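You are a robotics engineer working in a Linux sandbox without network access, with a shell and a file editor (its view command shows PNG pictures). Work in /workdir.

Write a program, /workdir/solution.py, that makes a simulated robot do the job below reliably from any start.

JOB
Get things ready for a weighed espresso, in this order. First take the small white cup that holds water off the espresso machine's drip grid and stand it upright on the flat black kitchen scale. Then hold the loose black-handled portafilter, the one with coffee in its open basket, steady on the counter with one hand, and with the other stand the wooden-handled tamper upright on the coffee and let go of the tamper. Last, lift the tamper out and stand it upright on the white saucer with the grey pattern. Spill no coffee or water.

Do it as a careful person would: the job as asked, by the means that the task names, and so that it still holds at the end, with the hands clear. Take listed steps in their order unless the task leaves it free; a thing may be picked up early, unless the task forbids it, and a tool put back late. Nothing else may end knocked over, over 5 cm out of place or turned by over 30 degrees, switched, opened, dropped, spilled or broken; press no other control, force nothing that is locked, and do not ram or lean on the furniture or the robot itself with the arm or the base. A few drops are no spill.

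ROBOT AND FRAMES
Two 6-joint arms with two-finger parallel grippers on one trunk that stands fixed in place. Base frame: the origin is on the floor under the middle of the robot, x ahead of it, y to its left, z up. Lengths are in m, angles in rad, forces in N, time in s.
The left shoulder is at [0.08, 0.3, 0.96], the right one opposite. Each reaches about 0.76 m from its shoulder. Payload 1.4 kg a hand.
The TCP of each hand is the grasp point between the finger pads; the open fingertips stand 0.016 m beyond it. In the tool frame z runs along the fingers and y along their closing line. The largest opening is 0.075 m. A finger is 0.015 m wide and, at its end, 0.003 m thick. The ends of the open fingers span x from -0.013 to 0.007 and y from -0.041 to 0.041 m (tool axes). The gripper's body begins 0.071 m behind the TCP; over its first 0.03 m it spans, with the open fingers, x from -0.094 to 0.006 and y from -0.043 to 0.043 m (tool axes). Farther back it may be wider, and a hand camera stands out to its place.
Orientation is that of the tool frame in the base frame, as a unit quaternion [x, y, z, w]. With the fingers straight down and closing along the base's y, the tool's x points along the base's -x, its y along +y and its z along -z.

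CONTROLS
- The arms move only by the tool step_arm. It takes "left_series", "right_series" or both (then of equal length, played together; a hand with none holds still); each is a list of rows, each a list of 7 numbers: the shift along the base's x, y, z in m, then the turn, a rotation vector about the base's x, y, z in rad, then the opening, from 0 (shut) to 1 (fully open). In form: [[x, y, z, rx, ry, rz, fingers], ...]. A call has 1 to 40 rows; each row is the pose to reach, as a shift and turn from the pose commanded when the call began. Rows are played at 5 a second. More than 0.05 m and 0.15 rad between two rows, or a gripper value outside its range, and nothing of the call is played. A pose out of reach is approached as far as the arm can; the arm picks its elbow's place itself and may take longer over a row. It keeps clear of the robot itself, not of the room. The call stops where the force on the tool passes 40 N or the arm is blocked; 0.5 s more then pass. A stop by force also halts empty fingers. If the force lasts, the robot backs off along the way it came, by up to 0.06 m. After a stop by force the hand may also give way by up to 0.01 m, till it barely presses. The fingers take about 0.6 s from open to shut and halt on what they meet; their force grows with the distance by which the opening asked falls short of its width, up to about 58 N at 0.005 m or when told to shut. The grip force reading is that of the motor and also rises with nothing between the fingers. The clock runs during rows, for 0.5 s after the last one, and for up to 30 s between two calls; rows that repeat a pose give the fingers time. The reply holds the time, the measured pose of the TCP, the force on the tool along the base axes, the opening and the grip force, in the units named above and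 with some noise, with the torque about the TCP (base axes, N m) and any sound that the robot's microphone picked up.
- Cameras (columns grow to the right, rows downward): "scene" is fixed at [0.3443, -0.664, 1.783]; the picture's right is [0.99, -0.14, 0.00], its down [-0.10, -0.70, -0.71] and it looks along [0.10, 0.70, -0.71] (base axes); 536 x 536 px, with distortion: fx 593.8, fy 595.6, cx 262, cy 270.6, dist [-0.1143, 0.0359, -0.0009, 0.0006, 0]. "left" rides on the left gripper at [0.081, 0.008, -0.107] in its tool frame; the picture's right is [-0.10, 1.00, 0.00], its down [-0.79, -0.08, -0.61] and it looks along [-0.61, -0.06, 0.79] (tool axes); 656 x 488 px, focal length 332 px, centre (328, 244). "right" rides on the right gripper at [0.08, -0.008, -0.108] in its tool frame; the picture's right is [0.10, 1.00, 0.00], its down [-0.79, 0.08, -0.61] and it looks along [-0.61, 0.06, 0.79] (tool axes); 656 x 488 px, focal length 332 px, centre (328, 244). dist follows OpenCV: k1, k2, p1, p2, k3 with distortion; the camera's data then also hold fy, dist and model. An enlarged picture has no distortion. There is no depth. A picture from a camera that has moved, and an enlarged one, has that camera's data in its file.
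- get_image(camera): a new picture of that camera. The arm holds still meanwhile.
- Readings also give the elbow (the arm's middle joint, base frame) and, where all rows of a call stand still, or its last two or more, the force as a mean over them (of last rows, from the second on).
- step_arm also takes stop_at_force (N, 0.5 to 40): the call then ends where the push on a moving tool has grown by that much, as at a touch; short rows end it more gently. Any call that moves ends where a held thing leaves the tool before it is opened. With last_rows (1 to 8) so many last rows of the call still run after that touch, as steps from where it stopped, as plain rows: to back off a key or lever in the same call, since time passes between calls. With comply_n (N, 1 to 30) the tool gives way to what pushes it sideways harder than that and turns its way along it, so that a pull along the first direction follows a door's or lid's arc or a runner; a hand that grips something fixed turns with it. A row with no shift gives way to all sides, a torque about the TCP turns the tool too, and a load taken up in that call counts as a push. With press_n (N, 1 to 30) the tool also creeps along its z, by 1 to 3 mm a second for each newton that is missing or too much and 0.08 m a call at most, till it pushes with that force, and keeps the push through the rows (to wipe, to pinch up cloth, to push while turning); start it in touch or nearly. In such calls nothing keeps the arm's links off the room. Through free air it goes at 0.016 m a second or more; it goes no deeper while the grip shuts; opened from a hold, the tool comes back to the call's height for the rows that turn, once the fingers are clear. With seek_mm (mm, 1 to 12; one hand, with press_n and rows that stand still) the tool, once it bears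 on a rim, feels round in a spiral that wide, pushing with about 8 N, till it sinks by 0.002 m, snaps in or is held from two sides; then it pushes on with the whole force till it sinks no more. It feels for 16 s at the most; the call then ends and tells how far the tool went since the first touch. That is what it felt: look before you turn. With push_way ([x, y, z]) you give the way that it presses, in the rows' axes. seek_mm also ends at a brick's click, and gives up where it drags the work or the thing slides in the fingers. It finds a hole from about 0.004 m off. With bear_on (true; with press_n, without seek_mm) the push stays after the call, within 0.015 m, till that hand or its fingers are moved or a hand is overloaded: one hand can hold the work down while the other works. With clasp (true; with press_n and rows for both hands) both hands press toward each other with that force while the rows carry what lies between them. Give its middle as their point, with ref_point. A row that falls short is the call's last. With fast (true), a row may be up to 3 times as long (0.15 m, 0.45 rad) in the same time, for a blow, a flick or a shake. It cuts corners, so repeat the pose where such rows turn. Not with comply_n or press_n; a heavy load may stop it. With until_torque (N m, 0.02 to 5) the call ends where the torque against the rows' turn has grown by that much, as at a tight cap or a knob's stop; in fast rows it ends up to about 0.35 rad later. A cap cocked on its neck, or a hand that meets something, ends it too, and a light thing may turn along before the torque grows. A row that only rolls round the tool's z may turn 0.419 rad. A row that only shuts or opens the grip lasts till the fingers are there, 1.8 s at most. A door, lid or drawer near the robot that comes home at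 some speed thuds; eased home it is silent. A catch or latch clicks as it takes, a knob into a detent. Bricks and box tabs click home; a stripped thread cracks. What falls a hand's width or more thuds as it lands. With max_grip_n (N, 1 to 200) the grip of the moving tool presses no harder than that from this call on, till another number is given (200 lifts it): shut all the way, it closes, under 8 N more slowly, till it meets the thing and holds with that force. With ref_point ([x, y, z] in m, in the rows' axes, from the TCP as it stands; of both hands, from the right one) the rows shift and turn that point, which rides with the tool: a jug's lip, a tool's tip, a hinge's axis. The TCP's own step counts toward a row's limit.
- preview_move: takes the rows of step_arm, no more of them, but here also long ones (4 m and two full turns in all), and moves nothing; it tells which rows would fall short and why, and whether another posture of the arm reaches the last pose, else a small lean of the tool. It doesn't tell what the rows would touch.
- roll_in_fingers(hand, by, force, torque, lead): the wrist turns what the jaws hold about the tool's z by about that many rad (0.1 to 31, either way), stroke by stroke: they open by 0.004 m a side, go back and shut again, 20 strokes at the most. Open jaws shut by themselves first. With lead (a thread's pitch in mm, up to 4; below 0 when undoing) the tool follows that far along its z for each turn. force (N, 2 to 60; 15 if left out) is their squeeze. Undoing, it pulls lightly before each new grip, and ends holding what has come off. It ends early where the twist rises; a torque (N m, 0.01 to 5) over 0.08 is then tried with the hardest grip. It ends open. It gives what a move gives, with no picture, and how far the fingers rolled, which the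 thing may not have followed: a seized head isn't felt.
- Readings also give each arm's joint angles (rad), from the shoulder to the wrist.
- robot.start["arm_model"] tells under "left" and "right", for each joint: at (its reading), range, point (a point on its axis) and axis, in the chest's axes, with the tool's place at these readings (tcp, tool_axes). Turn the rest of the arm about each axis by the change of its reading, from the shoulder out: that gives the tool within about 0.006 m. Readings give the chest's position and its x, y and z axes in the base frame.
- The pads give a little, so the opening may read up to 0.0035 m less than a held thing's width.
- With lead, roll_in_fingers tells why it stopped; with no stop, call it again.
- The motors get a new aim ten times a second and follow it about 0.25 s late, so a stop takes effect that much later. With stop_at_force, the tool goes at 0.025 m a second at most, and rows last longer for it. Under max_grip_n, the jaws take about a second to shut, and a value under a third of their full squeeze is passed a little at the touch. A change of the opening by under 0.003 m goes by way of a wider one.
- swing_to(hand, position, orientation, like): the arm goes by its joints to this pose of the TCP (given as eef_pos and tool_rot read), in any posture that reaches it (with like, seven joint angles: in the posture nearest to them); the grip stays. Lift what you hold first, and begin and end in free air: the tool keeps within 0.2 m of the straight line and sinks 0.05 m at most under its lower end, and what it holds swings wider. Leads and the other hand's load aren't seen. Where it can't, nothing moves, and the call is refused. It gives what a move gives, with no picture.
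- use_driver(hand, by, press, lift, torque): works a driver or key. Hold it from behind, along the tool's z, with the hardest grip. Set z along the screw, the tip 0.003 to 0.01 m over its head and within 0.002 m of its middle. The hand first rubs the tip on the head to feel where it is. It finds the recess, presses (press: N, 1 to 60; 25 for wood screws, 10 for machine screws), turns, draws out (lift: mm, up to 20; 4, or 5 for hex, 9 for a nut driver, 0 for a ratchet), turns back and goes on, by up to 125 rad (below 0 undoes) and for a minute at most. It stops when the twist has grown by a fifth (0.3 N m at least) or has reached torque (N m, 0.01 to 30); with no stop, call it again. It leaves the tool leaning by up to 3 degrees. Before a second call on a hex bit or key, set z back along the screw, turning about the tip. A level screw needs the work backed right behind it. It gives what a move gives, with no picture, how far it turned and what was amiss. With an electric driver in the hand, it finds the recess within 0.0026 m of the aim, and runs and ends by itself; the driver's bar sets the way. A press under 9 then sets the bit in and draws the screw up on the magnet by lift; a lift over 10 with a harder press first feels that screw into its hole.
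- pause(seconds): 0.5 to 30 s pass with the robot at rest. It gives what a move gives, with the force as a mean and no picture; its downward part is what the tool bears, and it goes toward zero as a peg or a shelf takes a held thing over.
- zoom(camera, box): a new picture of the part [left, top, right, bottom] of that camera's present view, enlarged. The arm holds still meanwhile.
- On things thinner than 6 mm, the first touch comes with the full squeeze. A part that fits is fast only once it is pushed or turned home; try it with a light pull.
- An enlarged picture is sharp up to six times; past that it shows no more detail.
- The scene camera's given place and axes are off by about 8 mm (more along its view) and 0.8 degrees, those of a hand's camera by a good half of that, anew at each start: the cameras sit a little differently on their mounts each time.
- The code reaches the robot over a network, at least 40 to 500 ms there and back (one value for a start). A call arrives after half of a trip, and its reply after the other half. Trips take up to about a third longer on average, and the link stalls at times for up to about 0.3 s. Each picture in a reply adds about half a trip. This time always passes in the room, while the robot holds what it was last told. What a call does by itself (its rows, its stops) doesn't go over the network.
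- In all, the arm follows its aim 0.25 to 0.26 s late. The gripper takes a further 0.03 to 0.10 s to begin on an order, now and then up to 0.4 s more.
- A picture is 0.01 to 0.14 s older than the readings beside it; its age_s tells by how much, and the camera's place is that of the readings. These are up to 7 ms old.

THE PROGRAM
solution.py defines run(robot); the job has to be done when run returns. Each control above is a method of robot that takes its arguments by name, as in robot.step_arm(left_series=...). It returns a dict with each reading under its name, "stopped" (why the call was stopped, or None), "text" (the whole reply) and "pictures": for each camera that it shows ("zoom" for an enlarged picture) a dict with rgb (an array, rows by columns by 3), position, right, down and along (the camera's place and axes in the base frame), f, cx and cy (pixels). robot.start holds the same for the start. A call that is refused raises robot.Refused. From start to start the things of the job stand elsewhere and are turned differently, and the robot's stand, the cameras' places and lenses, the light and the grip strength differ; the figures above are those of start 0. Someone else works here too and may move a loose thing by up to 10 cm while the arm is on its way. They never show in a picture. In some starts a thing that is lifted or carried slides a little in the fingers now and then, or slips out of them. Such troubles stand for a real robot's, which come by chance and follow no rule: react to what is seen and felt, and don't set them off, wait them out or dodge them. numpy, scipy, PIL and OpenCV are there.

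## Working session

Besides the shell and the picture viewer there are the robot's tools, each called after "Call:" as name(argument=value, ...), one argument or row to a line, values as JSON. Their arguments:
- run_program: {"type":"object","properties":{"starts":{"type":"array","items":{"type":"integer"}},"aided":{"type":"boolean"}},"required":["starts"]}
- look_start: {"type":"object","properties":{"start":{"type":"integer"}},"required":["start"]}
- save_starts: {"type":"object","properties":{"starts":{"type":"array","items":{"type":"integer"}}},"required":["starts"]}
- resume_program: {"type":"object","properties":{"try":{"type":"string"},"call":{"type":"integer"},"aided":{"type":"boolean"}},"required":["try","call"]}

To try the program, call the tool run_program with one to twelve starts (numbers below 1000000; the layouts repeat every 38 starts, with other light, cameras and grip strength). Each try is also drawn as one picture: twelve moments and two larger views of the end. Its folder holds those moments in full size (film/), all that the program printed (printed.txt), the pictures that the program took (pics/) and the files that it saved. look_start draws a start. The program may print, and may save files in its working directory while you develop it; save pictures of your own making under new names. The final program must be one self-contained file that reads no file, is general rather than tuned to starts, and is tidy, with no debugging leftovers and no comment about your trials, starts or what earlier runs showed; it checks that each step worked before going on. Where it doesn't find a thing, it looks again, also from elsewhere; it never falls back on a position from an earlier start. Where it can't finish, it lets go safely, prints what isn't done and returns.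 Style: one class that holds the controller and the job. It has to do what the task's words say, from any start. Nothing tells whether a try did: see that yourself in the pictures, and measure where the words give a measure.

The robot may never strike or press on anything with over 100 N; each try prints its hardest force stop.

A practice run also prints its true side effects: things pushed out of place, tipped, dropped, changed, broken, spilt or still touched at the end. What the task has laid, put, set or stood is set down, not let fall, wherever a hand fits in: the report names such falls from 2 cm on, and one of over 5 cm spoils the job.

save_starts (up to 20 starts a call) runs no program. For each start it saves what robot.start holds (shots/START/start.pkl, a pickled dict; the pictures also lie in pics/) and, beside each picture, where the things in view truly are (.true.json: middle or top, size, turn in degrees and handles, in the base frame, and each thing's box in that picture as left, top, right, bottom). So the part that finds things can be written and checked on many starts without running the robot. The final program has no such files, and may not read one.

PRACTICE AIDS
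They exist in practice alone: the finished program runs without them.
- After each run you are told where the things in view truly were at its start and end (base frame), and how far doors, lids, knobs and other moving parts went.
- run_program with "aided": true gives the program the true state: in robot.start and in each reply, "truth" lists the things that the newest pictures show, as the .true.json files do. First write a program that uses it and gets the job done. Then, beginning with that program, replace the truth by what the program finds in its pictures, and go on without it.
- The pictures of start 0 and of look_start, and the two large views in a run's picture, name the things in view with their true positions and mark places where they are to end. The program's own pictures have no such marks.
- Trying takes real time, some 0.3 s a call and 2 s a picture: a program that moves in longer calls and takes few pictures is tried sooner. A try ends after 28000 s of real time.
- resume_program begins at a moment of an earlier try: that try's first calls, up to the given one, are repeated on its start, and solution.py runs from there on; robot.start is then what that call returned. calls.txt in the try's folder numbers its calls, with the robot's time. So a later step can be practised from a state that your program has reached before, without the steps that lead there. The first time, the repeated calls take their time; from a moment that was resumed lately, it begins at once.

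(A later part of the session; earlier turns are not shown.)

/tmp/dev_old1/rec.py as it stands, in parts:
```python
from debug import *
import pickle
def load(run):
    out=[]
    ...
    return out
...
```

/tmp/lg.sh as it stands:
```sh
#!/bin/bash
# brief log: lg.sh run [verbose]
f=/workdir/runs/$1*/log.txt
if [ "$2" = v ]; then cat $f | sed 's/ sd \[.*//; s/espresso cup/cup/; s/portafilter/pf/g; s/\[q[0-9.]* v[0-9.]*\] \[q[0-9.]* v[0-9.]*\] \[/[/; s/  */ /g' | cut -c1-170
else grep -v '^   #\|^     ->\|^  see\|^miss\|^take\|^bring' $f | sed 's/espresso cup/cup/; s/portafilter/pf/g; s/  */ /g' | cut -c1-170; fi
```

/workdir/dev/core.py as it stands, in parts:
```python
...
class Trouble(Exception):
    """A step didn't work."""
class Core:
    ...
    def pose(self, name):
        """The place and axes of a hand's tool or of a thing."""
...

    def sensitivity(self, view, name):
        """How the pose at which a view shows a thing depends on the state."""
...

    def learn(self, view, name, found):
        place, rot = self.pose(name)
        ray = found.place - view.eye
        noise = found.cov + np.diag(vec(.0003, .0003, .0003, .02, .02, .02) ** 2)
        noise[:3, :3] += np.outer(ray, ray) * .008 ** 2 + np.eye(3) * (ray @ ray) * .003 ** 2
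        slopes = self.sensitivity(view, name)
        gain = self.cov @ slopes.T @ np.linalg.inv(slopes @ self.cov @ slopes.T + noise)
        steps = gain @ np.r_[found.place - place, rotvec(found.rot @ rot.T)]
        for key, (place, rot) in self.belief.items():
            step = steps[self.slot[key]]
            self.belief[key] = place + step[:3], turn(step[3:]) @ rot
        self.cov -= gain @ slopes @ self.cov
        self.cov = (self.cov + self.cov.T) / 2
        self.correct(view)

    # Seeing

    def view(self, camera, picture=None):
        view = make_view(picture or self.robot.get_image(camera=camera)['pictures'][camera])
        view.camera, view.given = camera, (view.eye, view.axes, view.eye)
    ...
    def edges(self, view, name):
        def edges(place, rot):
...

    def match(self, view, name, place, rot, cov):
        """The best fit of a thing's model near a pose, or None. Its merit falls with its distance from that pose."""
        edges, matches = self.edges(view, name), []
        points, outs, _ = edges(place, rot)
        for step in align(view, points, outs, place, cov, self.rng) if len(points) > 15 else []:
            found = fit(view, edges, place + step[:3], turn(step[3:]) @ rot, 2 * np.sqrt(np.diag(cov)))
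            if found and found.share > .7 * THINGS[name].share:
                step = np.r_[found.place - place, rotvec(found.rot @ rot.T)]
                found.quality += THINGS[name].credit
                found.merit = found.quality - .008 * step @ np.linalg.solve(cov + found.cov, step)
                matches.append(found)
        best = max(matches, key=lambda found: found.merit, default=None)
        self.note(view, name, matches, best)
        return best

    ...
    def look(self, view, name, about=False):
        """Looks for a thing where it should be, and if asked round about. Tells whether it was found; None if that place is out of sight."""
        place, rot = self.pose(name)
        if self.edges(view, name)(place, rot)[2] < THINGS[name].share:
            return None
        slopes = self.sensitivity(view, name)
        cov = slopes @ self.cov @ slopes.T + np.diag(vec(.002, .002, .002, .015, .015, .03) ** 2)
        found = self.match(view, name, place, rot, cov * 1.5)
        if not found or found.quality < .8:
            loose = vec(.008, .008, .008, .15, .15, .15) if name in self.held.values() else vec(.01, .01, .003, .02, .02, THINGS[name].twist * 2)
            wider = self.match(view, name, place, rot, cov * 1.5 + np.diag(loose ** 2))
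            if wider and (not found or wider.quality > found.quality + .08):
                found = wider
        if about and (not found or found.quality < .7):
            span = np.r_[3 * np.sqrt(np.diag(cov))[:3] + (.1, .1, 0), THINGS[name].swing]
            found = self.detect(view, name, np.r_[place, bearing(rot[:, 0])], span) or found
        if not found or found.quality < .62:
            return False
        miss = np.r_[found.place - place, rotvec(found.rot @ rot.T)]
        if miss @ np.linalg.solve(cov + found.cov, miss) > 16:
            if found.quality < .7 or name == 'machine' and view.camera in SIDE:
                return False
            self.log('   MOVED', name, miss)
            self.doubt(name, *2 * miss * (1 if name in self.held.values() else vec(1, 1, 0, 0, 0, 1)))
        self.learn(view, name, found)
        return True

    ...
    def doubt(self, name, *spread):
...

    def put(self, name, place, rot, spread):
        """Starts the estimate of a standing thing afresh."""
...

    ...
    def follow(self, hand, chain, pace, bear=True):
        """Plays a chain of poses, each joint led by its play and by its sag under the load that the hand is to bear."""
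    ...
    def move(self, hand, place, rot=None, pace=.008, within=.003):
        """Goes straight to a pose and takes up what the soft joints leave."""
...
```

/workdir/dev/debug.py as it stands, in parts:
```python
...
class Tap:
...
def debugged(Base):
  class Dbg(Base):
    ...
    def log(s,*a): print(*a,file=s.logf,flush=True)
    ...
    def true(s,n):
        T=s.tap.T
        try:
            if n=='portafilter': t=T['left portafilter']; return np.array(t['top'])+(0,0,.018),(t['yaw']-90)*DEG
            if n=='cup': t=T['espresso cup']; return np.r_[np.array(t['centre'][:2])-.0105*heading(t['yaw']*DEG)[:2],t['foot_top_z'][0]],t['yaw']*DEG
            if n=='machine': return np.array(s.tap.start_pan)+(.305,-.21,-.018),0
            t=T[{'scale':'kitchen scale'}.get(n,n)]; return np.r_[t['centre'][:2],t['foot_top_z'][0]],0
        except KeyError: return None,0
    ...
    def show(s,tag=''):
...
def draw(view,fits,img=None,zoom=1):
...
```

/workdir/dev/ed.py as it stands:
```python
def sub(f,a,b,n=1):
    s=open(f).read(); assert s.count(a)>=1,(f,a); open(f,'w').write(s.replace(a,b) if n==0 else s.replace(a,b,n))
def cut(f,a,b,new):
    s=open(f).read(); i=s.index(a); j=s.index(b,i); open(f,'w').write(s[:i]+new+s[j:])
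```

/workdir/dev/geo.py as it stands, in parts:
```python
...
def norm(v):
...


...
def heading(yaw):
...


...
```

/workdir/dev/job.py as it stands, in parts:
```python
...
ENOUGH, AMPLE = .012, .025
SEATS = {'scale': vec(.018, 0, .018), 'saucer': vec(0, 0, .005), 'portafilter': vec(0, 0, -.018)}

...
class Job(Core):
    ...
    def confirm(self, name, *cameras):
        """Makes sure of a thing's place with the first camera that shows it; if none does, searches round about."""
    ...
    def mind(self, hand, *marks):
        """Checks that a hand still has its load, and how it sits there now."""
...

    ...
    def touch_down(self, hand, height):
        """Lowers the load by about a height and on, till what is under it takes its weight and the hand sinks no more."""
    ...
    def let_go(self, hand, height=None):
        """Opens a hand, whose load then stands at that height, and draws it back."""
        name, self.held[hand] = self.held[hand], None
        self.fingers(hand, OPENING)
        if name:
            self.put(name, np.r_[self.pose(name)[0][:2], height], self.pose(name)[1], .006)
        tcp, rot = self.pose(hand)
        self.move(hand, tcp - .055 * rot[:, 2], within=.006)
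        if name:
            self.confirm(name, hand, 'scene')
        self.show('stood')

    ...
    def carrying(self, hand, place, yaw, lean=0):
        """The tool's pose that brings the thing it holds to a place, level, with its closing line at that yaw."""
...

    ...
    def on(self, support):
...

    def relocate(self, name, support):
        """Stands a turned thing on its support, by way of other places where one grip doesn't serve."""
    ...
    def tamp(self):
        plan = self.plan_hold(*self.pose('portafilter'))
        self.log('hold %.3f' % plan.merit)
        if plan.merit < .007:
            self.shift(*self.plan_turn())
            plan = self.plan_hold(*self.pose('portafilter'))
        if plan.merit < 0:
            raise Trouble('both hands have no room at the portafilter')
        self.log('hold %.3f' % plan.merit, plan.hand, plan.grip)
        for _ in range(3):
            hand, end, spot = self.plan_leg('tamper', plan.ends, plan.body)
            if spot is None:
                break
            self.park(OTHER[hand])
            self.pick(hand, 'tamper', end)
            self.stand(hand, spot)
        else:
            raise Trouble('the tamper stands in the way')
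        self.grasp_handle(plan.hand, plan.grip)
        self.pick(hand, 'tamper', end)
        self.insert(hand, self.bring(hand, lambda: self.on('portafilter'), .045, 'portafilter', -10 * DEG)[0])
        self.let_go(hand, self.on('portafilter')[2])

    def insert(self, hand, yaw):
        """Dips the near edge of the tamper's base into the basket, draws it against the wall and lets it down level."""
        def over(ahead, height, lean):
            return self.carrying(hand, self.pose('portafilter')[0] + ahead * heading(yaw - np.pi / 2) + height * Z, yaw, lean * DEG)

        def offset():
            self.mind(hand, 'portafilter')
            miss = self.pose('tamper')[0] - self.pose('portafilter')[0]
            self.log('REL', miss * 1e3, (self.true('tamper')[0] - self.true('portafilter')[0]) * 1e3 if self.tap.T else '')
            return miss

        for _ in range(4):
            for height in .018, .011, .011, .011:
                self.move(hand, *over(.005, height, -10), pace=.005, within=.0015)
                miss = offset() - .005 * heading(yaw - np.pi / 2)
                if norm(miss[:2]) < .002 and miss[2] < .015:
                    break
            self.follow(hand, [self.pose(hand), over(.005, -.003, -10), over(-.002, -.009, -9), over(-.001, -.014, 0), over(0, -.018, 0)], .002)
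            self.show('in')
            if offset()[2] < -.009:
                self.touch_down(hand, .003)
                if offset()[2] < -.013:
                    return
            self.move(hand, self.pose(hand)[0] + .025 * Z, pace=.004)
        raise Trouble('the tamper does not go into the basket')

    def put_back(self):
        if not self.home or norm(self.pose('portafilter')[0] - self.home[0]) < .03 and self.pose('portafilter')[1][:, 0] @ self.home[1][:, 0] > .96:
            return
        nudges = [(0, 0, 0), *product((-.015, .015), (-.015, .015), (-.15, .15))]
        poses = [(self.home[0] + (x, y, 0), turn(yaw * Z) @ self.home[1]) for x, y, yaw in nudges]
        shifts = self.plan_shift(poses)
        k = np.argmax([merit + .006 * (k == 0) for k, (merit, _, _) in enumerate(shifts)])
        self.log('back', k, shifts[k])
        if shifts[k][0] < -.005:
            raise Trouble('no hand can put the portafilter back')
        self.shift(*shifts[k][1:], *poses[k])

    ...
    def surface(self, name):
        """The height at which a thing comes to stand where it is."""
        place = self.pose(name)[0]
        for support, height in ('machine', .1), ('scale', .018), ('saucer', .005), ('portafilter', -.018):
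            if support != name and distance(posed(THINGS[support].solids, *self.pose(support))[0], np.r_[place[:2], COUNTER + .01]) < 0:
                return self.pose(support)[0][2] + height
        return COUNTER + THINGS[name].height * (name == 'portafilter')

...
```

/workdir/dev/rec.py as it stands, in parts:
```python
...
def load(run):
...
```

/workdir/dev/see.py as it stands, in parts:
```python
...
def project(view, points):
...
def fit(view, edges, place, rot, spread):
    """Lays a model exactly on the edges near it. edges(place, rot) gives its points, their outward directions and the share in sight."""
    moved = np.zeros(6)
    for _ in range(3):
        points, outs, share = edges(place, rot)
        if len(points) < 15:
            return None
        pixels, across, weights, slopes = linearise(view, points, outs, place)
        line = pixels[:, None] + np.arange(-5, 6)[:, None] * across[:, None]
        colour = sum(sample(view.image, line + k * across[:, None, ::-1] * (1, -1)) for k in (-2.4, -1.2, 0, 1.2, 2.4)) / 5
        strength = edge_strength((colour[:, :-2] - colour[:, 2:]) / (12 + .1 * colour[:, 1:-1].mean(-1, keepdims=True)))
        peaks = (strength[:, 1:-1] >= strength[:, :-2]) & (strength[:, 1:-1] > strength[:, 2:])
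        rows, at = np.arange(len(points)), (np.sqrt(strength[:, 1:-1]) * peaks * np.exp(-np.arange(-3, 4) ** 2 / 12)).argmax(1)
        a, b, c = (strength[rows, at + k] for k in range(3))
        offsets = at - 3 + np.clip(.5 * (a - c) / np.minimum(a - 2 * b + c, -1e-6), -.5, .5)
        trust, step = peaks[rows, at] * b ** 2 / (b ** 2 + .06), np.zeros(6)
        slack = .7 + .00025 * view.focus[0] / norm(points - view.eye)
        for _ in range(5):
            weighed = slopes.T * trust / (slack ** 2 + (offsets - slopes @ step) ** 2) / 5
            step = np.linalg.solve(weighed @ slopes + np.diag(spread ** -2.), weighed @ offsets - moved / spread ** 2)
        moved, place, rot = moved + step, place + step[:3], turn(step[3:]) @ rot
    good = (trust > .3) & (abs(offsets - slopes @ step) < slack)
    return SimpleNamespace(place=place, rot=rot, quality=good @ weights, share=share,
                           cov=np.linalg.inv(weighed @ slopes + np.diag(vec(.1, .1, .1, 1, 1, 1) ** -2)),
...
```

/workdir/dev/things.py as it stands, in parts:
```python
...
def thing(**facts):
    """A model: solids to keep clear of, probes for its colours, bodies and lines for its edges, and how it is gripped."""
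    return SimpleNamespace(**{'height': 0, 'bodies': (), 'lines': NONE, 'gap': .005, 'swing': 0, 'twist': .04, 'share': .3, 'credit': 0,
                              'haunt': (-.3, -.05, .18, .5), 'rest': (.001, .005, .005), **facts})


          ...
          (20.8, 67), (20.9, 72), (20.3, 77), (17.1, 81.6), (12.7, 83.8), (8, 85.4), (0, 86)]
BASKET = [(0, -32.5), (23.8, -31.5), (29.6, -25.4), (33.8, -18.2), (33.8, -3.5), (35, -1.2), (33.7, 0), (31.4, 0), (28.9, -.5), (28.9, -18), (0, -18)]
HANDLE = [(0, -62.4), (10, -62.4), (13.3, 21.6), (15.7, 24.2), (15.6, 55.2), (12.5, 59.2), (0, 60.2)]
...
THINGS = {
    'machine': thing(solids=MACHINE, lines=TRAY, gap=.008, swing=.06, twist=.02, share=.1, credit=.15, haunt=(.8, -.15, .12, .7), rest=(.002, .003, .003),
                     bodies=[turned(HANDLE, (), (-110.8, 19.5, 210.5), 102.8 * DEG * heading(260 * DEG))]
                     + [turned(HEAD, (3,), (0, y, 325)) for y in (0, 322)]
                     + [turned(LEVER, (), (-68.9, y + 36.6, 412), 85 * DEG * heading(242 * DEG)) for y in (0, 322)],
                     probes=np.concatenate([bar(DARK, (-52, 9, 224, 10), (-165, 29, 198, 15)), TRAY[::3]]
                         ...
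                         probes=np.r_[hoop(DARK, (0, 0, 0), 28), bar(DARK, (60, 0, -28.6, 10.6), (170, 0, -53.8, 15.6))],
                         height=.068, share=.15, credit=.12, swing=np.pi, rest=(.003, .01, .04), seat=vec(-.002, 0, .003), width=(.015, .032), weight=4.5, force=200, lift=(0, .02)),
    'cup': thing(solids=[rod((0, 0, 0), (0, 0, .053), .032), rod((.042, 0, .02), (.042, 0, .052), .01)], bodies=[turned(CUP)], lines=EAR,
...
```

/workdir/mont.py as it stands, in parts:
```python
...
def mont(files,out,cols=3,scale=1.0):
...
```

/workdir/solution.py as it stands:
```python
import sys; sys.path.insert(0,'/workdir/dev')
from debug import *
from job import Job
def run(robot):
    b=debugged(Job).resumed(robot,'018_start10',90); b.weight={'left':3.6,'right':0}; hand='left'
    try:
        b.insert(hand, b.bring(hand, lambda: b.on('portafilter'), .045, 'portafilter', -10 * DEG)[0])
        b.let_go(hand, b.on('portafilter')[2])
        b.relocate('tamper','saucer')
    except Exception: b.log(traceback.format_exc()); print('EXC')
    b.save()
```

```bash
/tmp/lg.sh 023 v | sed 's/cup \[0.493.*y-48 t0//; s/cam b.*//' | head -120
```

```text
bring [ 40.5188 -10. ] 0.0227
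 #91 t246.8 l n11 d [ 11.8 -63.1 63.3] p [0.5284, 0.0764, 1.066] F [-4.6, 0.3, -7.1] w 0.0418 49.9 
 see 77 (#92) left tamper [q0.92 v0.87] d [-0.6 -0.2 0.4] r [-0.5 0.5 1.9]
 -> [0.5333 0.063 1.0099] err [14.3 -7. 6.9] tilt [ -5.1 -10.5] 
 see 78 (#93) left pf [q0.80 v0.35] d [7.6 5.1 1.6] r [-2. -1.1 2.8]
 -> [ 0.5202 -0.014 0.9709] err [ 6.2 -3. -2.1] tilt [ 1.1 -1.4] 
 #94 t252.2 l n8 d [ -8.9 -78.1 -9.1] p [0.5201, 0.0002, 1.0542] F [-5.6, 3.6, -6.7] w 0.0418 49.9 
 see 79 (#95) left tamper [q0.91 v0.87] d [-0.4 0.3 0.4] r [-0.4 -0.3 -0.1]
 -> [ 0.5187 -0.0164 0.9971] err [ 7.7 -11.4 6.1] tilt [-4.2 -9.6] 
 #96 t255.2 l n4 d [ 7.9 -3.1 -5. ] p [0.5273, -0.0025, 1.0516] F [-0.5, 1.0, -2.6] w 0.0418 49.7 
 #97 t256.6 l n3 d [-5.6 2.6 -3.3] p [0.5253, -0.0005, 1.043] F [2.3, 0.8, -1.9] w 0.0418 49.9 
 see 80 (#98) left tamper [q0.94 v0.87] d [ 0.1 -0.1 -0.4] r [-0.3 0.2 0.9]
 -> [ 0.5234 -0.0162 0.9855] err [ 6.4 -11.2 5.5] tilt [-4. -8.8] 
REL [ 3.1982 -2.2539 14.5343] [3. 6. 7.]
 #99 t263.1 l n21 d [ -0.5 0.6 -30.8] p [0.5227, -0.0029, 1.028] F [-4.6, 2.5, -5.0] w 0.0418 49.8 
 #100 t268.0 l n20 d [ 6.7 -7.7 -14.7] p [0.528, -0.0106, 1.0313] F [-0.3, 0.6, 3.5] w 0.0418 50.1 
** in  pf [0.444, -0.001, 0.938] y-98 t2 tamper [0.518, -0.014, 1.016] y-110 t1
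 see 81 (#101) left tamper [q0.90 v0.85] d [-1. 1.3 -0.2] r [1.1 1. 1.7]
 -> [ 0.5205 -0.0189 0.9727] err [ 2.5 -4.9 1.7] tilt [-0.5 -1.9] 
 see 82 (#101) left pf [q1.02 v0.23] d [-3.8 0.2 2.9] r [ 1.6 -1.4 -0.8]
 -> [ 0.52 -0.014 0.971] err [ 6. -3. -2.] tilt [ 0.8 -1.1] 
REL [ 3.9763 -4.857 -0.9847] [ 4. -3. -2.]
 #102 t272.8 l n10 d [-2.1 1.2 28.6] p [0.527, -0.0085, 1.0356] F [-6.0, 3.4, -7.1] w 0.0418 49.6 
 #103 t275.4 l n8 d [ 0.2 -3.7 34.6] p [0.5317, -0.0114, 1.055] F [-5.9, 3.2, -8.3] w 0.0418 49.9 
 #104 t279.3 l n15 d [-8.6 12.9 -8.9] p [0.521, 0.0002, 1.0464] F [6.0, -3.0, -2.2] w 0.0418 50.0 
 #105 t280.8 l n3 d [-2.7 -6.5 3.6] p [0.519, -0.0032, 1.0473] F [2.5, -1.8, -3.7] w 0.0418 49.9 
 see 83 (#106) left tamper [q0.93 v0.85] d [-0.7 0.5 0.4] r [0.1 0.3 0.4]
 -> [ 0.5204 -0.0181 0.9871] err [ 10.4 -10.1 2.1] tilt [-4.2 -8.6] 
REL [ 0.4008 -4.091 16.0851] [-4. 3. 12.]
 #107 t283.6 l n3 d [ 6.4 5.6 -5. ] p [0.524, -0.0011, 1.0445] F [3.9, -2.7, -1.6] w 0.0418 50.0 
 #108 t284.9 l n2 d [-4.2 -6.6 -8.3] p [0.5192, -0.0035, 1.0438] F [-4.8, 4.0, -6.3] w 0.0418 49.9 
 see 84 (#109) left tamper [q0.95 v0.85] d [0.1 0.1 0.1] r [ 0.2 -0. -0.5]
 -> [ 0.5209 -0.0185 0.9837] err [ 10.9 -10.5 2.7] tilt [-4.2 -8.8] 
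REL [ 0.9685 -4.465 12.7512] [-4. 3. 8.]
 #110 t287.9 l n2 d [ 5.1 4.4 -5.5] p [0.5229, -0.003, 1.0446] F [0.7, 0.0, -1.5] w 0.0418 50.0 
 #111 t289.2 l n2 d [-3.1 -0.6 1.5] p [0.5213, -0.0024, 1.0425] F [-2.5, 1.6, -4.5] w 0.0418 50.3 
 see 85 (#112) left tamper [q0.93 v0.85] d [-0.5 0.1 -0.3] r [ 0.2 0.1 -0.9]
 -> [ 0.5231 -0.0171 0.9821] err [12.1 -9.1 2.1] tilt [-3.8 -9.1] 
REL [ 3.1265 -3.1377 11.1549] [-3. 3. 7.]
 #113 t295.6 l n20 d [ -2.7 -0.9 -22.7] p [0.5201, -0.0027, 1.0245] F [-4.3, 2.3, -6.2] w 0.0418 49.3 
 #114 t300.2 l n19 d [ 6.4 -7.2 -14.2] p [0.5254, -0.0093, 1.024] F [2.2, 0.5, 2.0] w 0.0418 49.5 
** in  pf [0.444, -0.001, 0.938] y-98 t2 tamper [0.515, -0.012, 1.008] y-109 t1
 see 86 (#115) left tamper [q0.80 v0.45] d [ 0.6 -0.5 -0.4] r [-1.4 -1.3 -1.1]
 -> [ 0.5211 -0.0167 0.9628] err [ 6.1 -4.7 -1.2] tilt [-0.7 -2.1] 
 see 87 (#115) left pf [q0.93 v0.27] d [-0.8 -0.2 0. ] r [-0.5 -2. -2.5]
 -> [ 0.52 -0.014 0.971] err [ 6. -3. -2.] tilt [ 0.8 -0.8] 
REL [ 1.939 -2.4932 -8.2346] [ 1. -1. -9.]
 #116 t304.7 l n9 d [-1.9 1.1 28.8] p [0.5229, -0.0077, 1.0397] F [-7.2, 3.7, -7.8] w 0.0418 50.4 
 #117 t306.6 l n5 d [ 4.4 0.2 22.7] p [0.5277, -0.0094, 1.0515] F [-0.3, -0.6, -4.3] w 0.0418 50.2 
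 #118 t309.7 l n11 d [-8.5 6.6 -5.2] p [0.5195, -0.0038, 1.0413] F [5.6, -3.0, -1.7] w 0.0418 49.6 
 #119 t311.4 l n4 d [-0.4 1. 12.9] p [0.5187, -0.0034, 1.0509] F [1.5, -1.6, -3.8] w 0.0418 50.4 
 see 88 (#120) left tamper [q0.89 v0.85] d [-0.3 0.4 0.3] r [0.6 0.8 0.7]
 -> [ 0.5217 -0.0175 0.9905] err [13.7 -7.5 2.5] tilt [-3.7 -8.4] 
REL [ 1.7289 -3.5507 19.5287] [-6. 1. 15.]
 #121 t314.4 l n4 d [ 2.4 0.6 -12.6] p [0.5204, -0.0037, 1.0404] F [6.0, -3.1, -1.9] w 0.0418 49.3 
 see 89 (#122) left tamper [q0.92 v0.85] d [-0.4 0.6 0.2] r [0.4 0.5 0.7]
 -> [ 0.5236 -0.0181 0.9802] err [13.6 -7.1 2.2] tilt [-4. -8.6] 
 see 90 (#122) left pf [q1.09 v0.15] d [ 3.3 1.4 -1.2] r [ 0.7 0.2 -1. ]
 -> [ 0.52 -0.014 0.971] err [ 6. -3. -2.] tilt [ 0.8 -0.9] 
REL [ 0.3973 -5.5253 10.4285] [-4. 0. 5.]
 #123 t317.3 l n2 d [1.6 0.9 0.5] p [0.5233, -0.0016, 1.0405] F [1.0, -0.3, -2.7] w 0.0418 49.9 
 see 91 (#124) left tamper [q0.93 v0.85] d [-0.4 0.2 0.2] r [ 0.6 0. -3.3]
 -> [ 0.5239 -0.0174 0.9817] err [10.9 -9.4 3.7] tilt [-3.7 -9.2] 
REL [ 3.9756 -3.3747 10.7134] [-1. 3. 5.]
 #125 t323.3 l n19 d [ -2.2 -1.3 -27.6] p [0.5195, -0.0019, 1.0278] F [-5.5, 2.8, -5.1] w 0.0418 49.8 
 #126 t328.0 l n19 d [ 6.4 -7.7 -14.6] p [0.5249, -0.0075, 1.0241] F [0.9, -0.8, -0.1] w 0.0418 50.1 
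** in  pf [0.444, -0.001, 0.938] y-98 t2 tamper [0.515, -0.01, 1.008] y-110 t1
 see 92 (#127) left tamper [q0.82 v0.65] d [-1.3 0.3 0.1] r [ 2.7 3. -3.2]
 -> [ 0.518 -0.0158 0.9646] err [ 3. -5.8 0.6] tilt [0.2 0.8] 
 see 93 (#127) left pf [q0.95 v0.26] d [-2.7 -1.1 1.4] r [ 0.6 -0. -1.9]
 -> [ 0.5199 -0.014 0.971 ] err [ 5.9 -3. -2. ] tilt [ 0.8 -0.9] 
REL [ 0.6965 -0.5368 -7.6839] [ 1. 1. -9.]
 #128 t332.4 l n9 d [-1.8 1.1 28.8] p [0.5242, -0.0072, 1.0429] F [-5.7, 3.6, -6.6] w 0.0418 49.3 
 #129 t335.7 l n12 d [-4.4 8.2 16.7] p [0.5215, -0.0009, 1.0433] F [5.3, -2.9, -1.8] w 0.0418 49.5 
 #130 t337.2 l n3 d [-5.1 -4.3 5.7] p [0.5179, -0.0032, 1.0487] F [5.2, -2.0, -0.3] w 0.0418 49.9 
 see 94 (#131) left tamper [q0.92 v0.85] d [ 1.4 -0.2 0.2] r [-1.8 -1.7 -0.7]
 -> [ 0.5233 -0.02 0.9893] err [ 13.3 -12. 4.3] tilt [ -4.8 -11. ] 
REL [ 3.4754 -6.0074 18.2814] [-4. 3. 12.]
 #132 t340.0 l n3 d [ 4.3 0.8 -13.3] p [0.5183, -0.002, 1.0497] F [-5.9, 3.5, -6.2] w 0.0418 49.6 
 #133 t341.4 l n3 d [ 1. -1.6 -12.3] p [0.5195, -0.0024, 1.0409] F [1.3, 0.9, -1.1] w 0.0418 50.3 
 see 95 (#134) left tamper [q0.93 v0.85] d [-0.2 -0.1 -0.5] r [-0. -0.9 -2.5]
 -> [ 0.5232 -0.0174 0.9806] err [ 12.2 -10.4 2.6] tilt [-3.9 -9.6] 
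 see 96 (#134) left pf [q1.06 v0.15] d [ 1.2 -1.1 -2.1] r [ 0.3 0.5 -1.7]
 -> [ 0.5199 -0.014 0.971 ] err [ 5.9 -3. -2. ] tilt [ 0.8 -0.9] 
REL [ 2.1297 -2.2933 11.7083] [-3. 4. 5.]
 #135 t348.1 l n20 d [ -0. 0.6 -18.8] p [0.5204, -0.0035, 1.0223] F [-5.2, 3.9, -5.5] w 0.0418 49.9 
 #136 t352.7 l n19 d [ 6.2 -7.7 -14.5] p [0.5257, -0.0107, 1.0235] F [1.2, 0.7, 2.5] w 0.0418 49.6 
** in  pf [0.444, -0.001, 0.938] y-98 t2 tamper [0.516, -0.012, 1.008] y-109 t2
 see 97 (#137) left tamper [q0.74 v0.65] d [-2.2 2.7 0.5] r [ 1.1 0.7 -1.1]
 -> [ 0.5207 -0.0148 0.9645] err [ 4.7 -2.8 1.5] tilt [ 0.2 -1.5] 
 see 98 (#137) left pf [q0.91 v0.26] d [-1.4 1.4 1.8] r [ 0.2 -0. 0.1]
 -> [ 0.5199 -0.014 0.971 ] err [ 5.9 -3. -2. ] tilt [ 0.8 -0.9] 
REL [ 2.076 -1.9849 -8.1712] [ 2. -1. -10.]
 #138 t357.2 l n9 d [-1.8 1.1 28.9] p [0.5245, -0.0104, 1.0352] F [-6.6, 3.4, -7.9] w 0.0418 49.7 
 #139 t359.2 l n6 d [ 2.8 1.3 26.8] p [0.529, -0.0109, 1.0485] F [0.2, -0.2, -4.7] w 0.0418 50.1 
Traceback (most recent call last):
 File "solution.py", line 7, in run
 b.insert(hand, b.bring(hand, lambda: b.on('pf'), .045, 'pf', -10 * DEG)[0])
 ~~~~~~~~^^^^^^^^^^^^^^^^^^^^^^^^^^^^^^^^^^^^^^^^^^^^^^^^^^^^^^^^^^^^^^^^^^^^^^^^^^^^^^^^^^^^^
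 File "/workdir/dev/job.py", line 458, in insert
 raise Trouble('the tamper does not go into the basket')
core.Trouble: the tamper does not go into the basket

real 272 s, calls 139
```

```bash
cd /workdir/dev && cat > /tmp/c3.py <<'E'
import sys; sys.path.insert(0,'/workdir/dev'); sys.path.insert(0,'/workdir')
from rec import *
from mont import mont
ims=[]
for run,ks in (('019_start10',(81,)),('023_start10',(78,87)),('018_start10',(9,))):
  for r in load(run):
    if r['k'] in ks:
        v=r['v']; p,R,_=r['found']; z=5
        im=draw(v,[],zoom=z)
        for d,c in ((-.008,(0,255,0)),(-.018,(255,0,0))):
            for a,b in (project(v,p+(heading(np.linspace(0,6.28,50))*.029+d*Z)@R.T)+.5)*z: cv2.circle(im,(int(a),int(b)),1,c,-1)
        u,w=(project(v,p)*z).astype(int); im=np.pad(im,((300,300),(400,400),(0,0))); ims.append(im[w+80:w+520,u+50:u+750])
mont(ims,'/tmp/a.png',2)
E
python3 /tmp/c3.py; python3 -c "
import json
for t in json.load(open('/workdir/shots/10/pics/000_scene.true.json'))['things']:
    if 'porta' in t['name'] or 'tamper' in t['name'] or 'coffee' in t['name']: print(t)"
```

```text
{'name': 'portafilter', 'centre': [0.444, -0.001, 0.938], 'size': [0.085, 0.211, 0.073], 'yaw': -98.0, 'tilt': 2, 'foot_top_z': [0.899, 0.978], 'handles': [[0.408, 0.004, 0.934]], 'box': [242, 253, 331, 294]}
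{'name': 'tamper', 'centre': [0.406, 0.141, 0.948], 'size': [0.057, 0.057, 0.086], 'yaw': -79.0, 'tilt': 0, 'foot_top_z': [0.905, 0.991], 'box': [299, 299, 327, 346]}
{'name': 'left portafilter', 'top': [0.514, -0.011, 0.955], 'size': [0.042, 0.042], 'yaw': -98.0}
```

View /tmp/a.png

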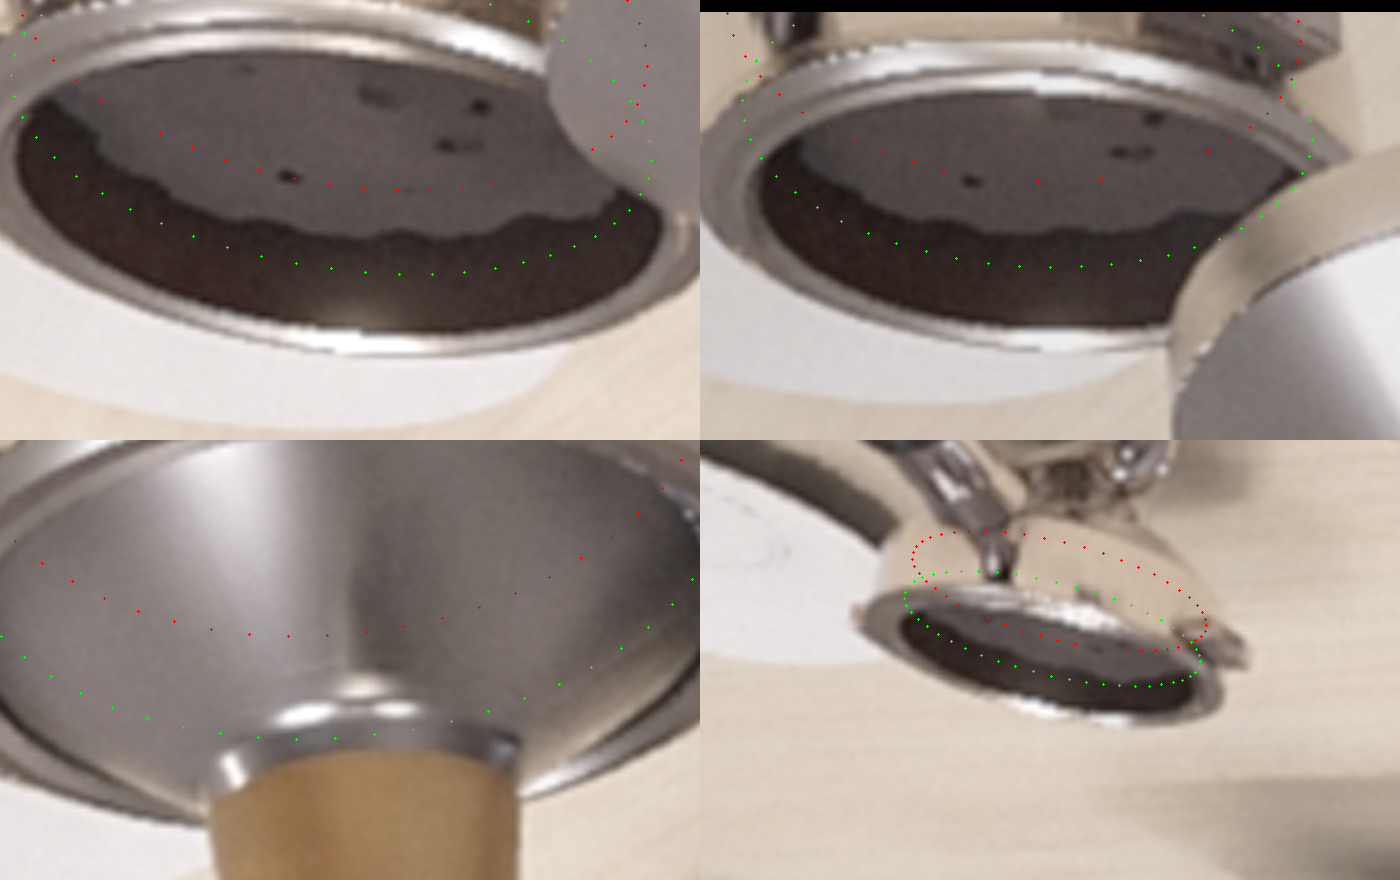

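```bash
cd /workdir/runs/023_start10/fits && python3 - <<'E'
import sys; sys.path.insert(0,'/workdir')
from mont import mont
import numpy as np
from PIL import Image
import glob
mont([np.array(Image.open(glob.glob('%03d_*'%k)[0]))[:200,130:530] for k in (78,79,80,85,90,96,82,86,92)],'/tmp/a.png',3,1.1)
E
```

```text
(no output)
```

View /tmp/a.png

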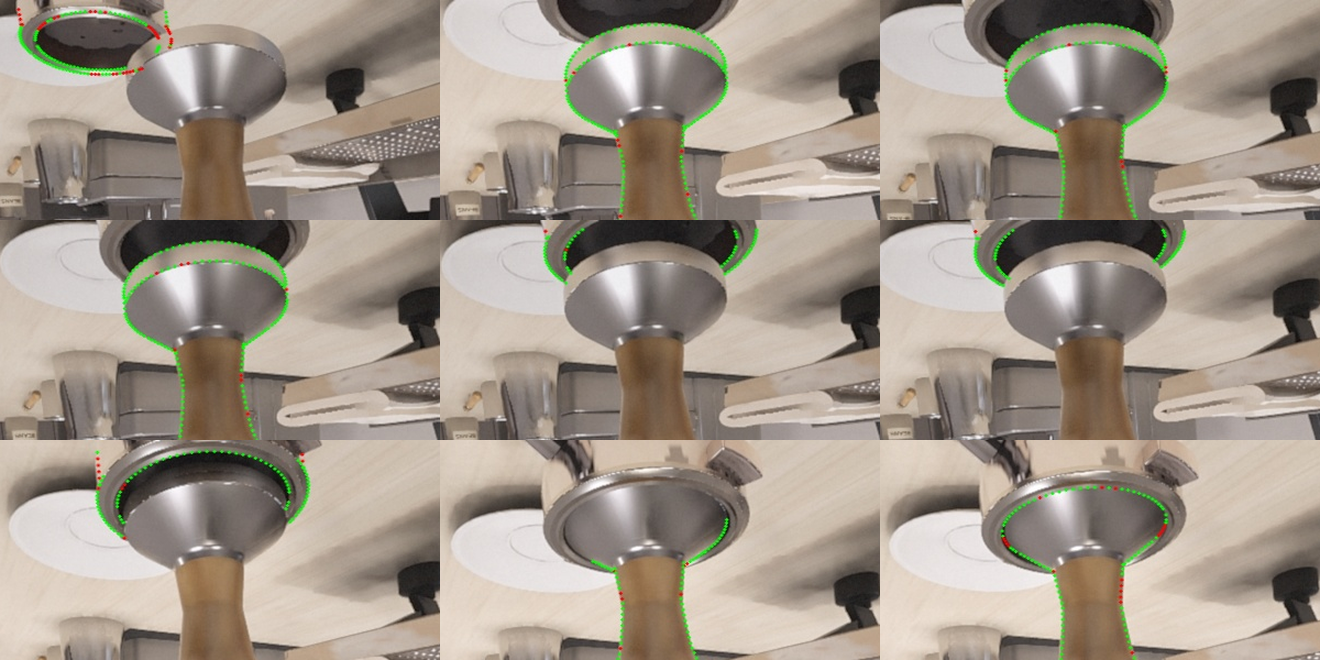

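```bash
cd /workdir/dev && python3 - <<'E'
from ed import *
sub('core.py',"        points, outs, _ = edges(place, rot)\n        for step in align","        points, outs, share = edges(place, rot)\n        for step in align")
sub('core.py',"if found and found.share > .7 * THINGS[name].share:","if found and found.share > .6 * share:")
cut('core.py',"        if self.edges(view, name)(place, rot)[2] < THINGS[name].share:","        if about and","""        slopes = self.sensitivity(view, name)
        cov = slopes @ self.cov @ slopes.T + np.diag(vec(.002, .002, .002, .015, .015, .03) ** 2)
        sight = self.edges(view, name)(place, rot)[2] / THINGS[name].share
        if sight < (.3 if np.trace(cov[:3, :3]) < .008 ** 2 else 1):
            return None
        found = self.match(view, name, place, rot, cov * 1.5)
        if not found or found.quality < .8:
            if sight < 1:
                return None
            loose = vec(.008, .008, .008, .15, .15, .15) if name in self.held.values() else vec(.01, .01, .003, .02, .02, THINGS[name].twist * 2)
            wider = self.match(view, name, place, rot, cov * 1.5 + np.diag(loose ** 2))
            if wider and (not found or wider.quality > found.quality + .08):
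                found = wider
""")
sub('things.py',"share=.15, credit=.12","share=.25, credit=.12")
sub('things.py',"'share': .3","'share': .4")
sub('things.py',"(28.9, -18), (0, -18)]","(28.9, -12), (0, -12)]")
sub('job.py',"'portafilter': vec(0, 0, -.018)}","'portafilter': vec(0, 0, -.009)}")
sub('job.py',"('portafilter', -.018)","('portafilter', -.009)")
sub('job.py',".045, 'portafilter', -10 * DEG)[0])",".036, 'portafilter', -10 * DEG)[0])")
cut('job.py',"    def insert(","    def put_back(",'''    def seated(self):
        """Whether the tamper stands upright in the basket, well below its rim."""
        (foot, axes), (middle, frame) = self.pose('tamper'), self.pose('portafilter')
        self.log('REL', (foot - middle) * 1e3, (self.true('tamper')[0] - self.true('portafilter')[0]) * 1e3 if self.tap.T else '')
        return norm((foot - middle)[:2]) < .006 and (foot - middle)[2] < -.005 and axes[:, 2] @ frame[:, 2] > np.cos(6 * DEG)

    def insert(self, hand, yaw):
        """Dips the near edge of the tamper's base into the basket, draws it against the wall and lets it down level."""
        def over(ahead, height, lean):
            return self.carrying(hand, self.pose('portafilter')[0] + ahead * heading(yaw - np.pi / 2) + height * Z, yaw, lean * DEG)

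        for _ in range(4):
            for height in .015, .01, .01, .01, .01:
                self.move(hand, *over(.005, height, -10), pace=.005, within=.002)
                seen = all(self.mind(hand, 'portafilter'))
                self.seated()
                miss = self.pose(hand)[0] - over(.005, .01, -10)[0]
                if seen and norm(miss[:2]) < .0025 and miss[2] < .004:
                    break
            self.follow(hand, [self.pose(hand), over(.005, -.002, -10), over(-.004, -.005, -10), over(-.003, -.011, 0), over(0, -.011, 0)], .0025)
            self.show('in')
            self.touch_down(hand, 0)
            if all(self.mind(hand, 'portafilter')) and self.seated():
                return
            self.move(hand, self.pose(hand)[0] + .02 * Z, pace=.004)
        raise Trouble('the tamper does not go into the basket')

''')
sub('job.py',"        self.let_go(hand, self.on('portafilter')[2])\n","        self.let_go(hand, self.on('portafilter')[2])\n        if not self.seated():\n            raise Trouble('the tamper does not stand on the coffee')\n")
sub('job.py',"""        if name:
            self.put(name, np.r_[self.pose(name)[0][:2], height], self.pose(name)[1], .006)
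        tcp, rot = self.pose(hand)
        self.move(hand, tcp - .055 * rot[:, 2], within=.006)
        if name:
            self.confirm(name, hand, 'scene')
""","""        if name:
            self.doubt(name, .003, .003, .003, .03, .03, .05)
        tcp, rot = self.pose(hand)
        self.move(hand, tcp - .055 * rot[:, 2], within=.006)
        if name:
            self.confirm(name, hand, 'scene')
""")
sub('debug.py',"""            t=T[{'scale':'kitchen scale'}""","""            if n=='tamper' and n in s.belief: return T[n]['centre']-.043*s.pose(n)[1][:,2],0
            t=T[{'scale':'kitchen scale'}""")
sub('../solution.py',".045, 'portafilter'",".036, 'portafilter'")
sub('../solution.py',"        b.relocate(","        b.log('SEATED',b.seated())\n        b.relocate(")
E
grep -n "let_go" job.py
```

```text
281:    def let_go(self, hand, height=None):
353:        self.let_go(hand, target()[2])
373:                self.let_go(OTHER[hand])
403:        self.let_go(hand, place[2])
432:        self.let_go(hand, self.on('portafilter')[2])
504:                    self.let_go(hand, name and self.surface(name))
```

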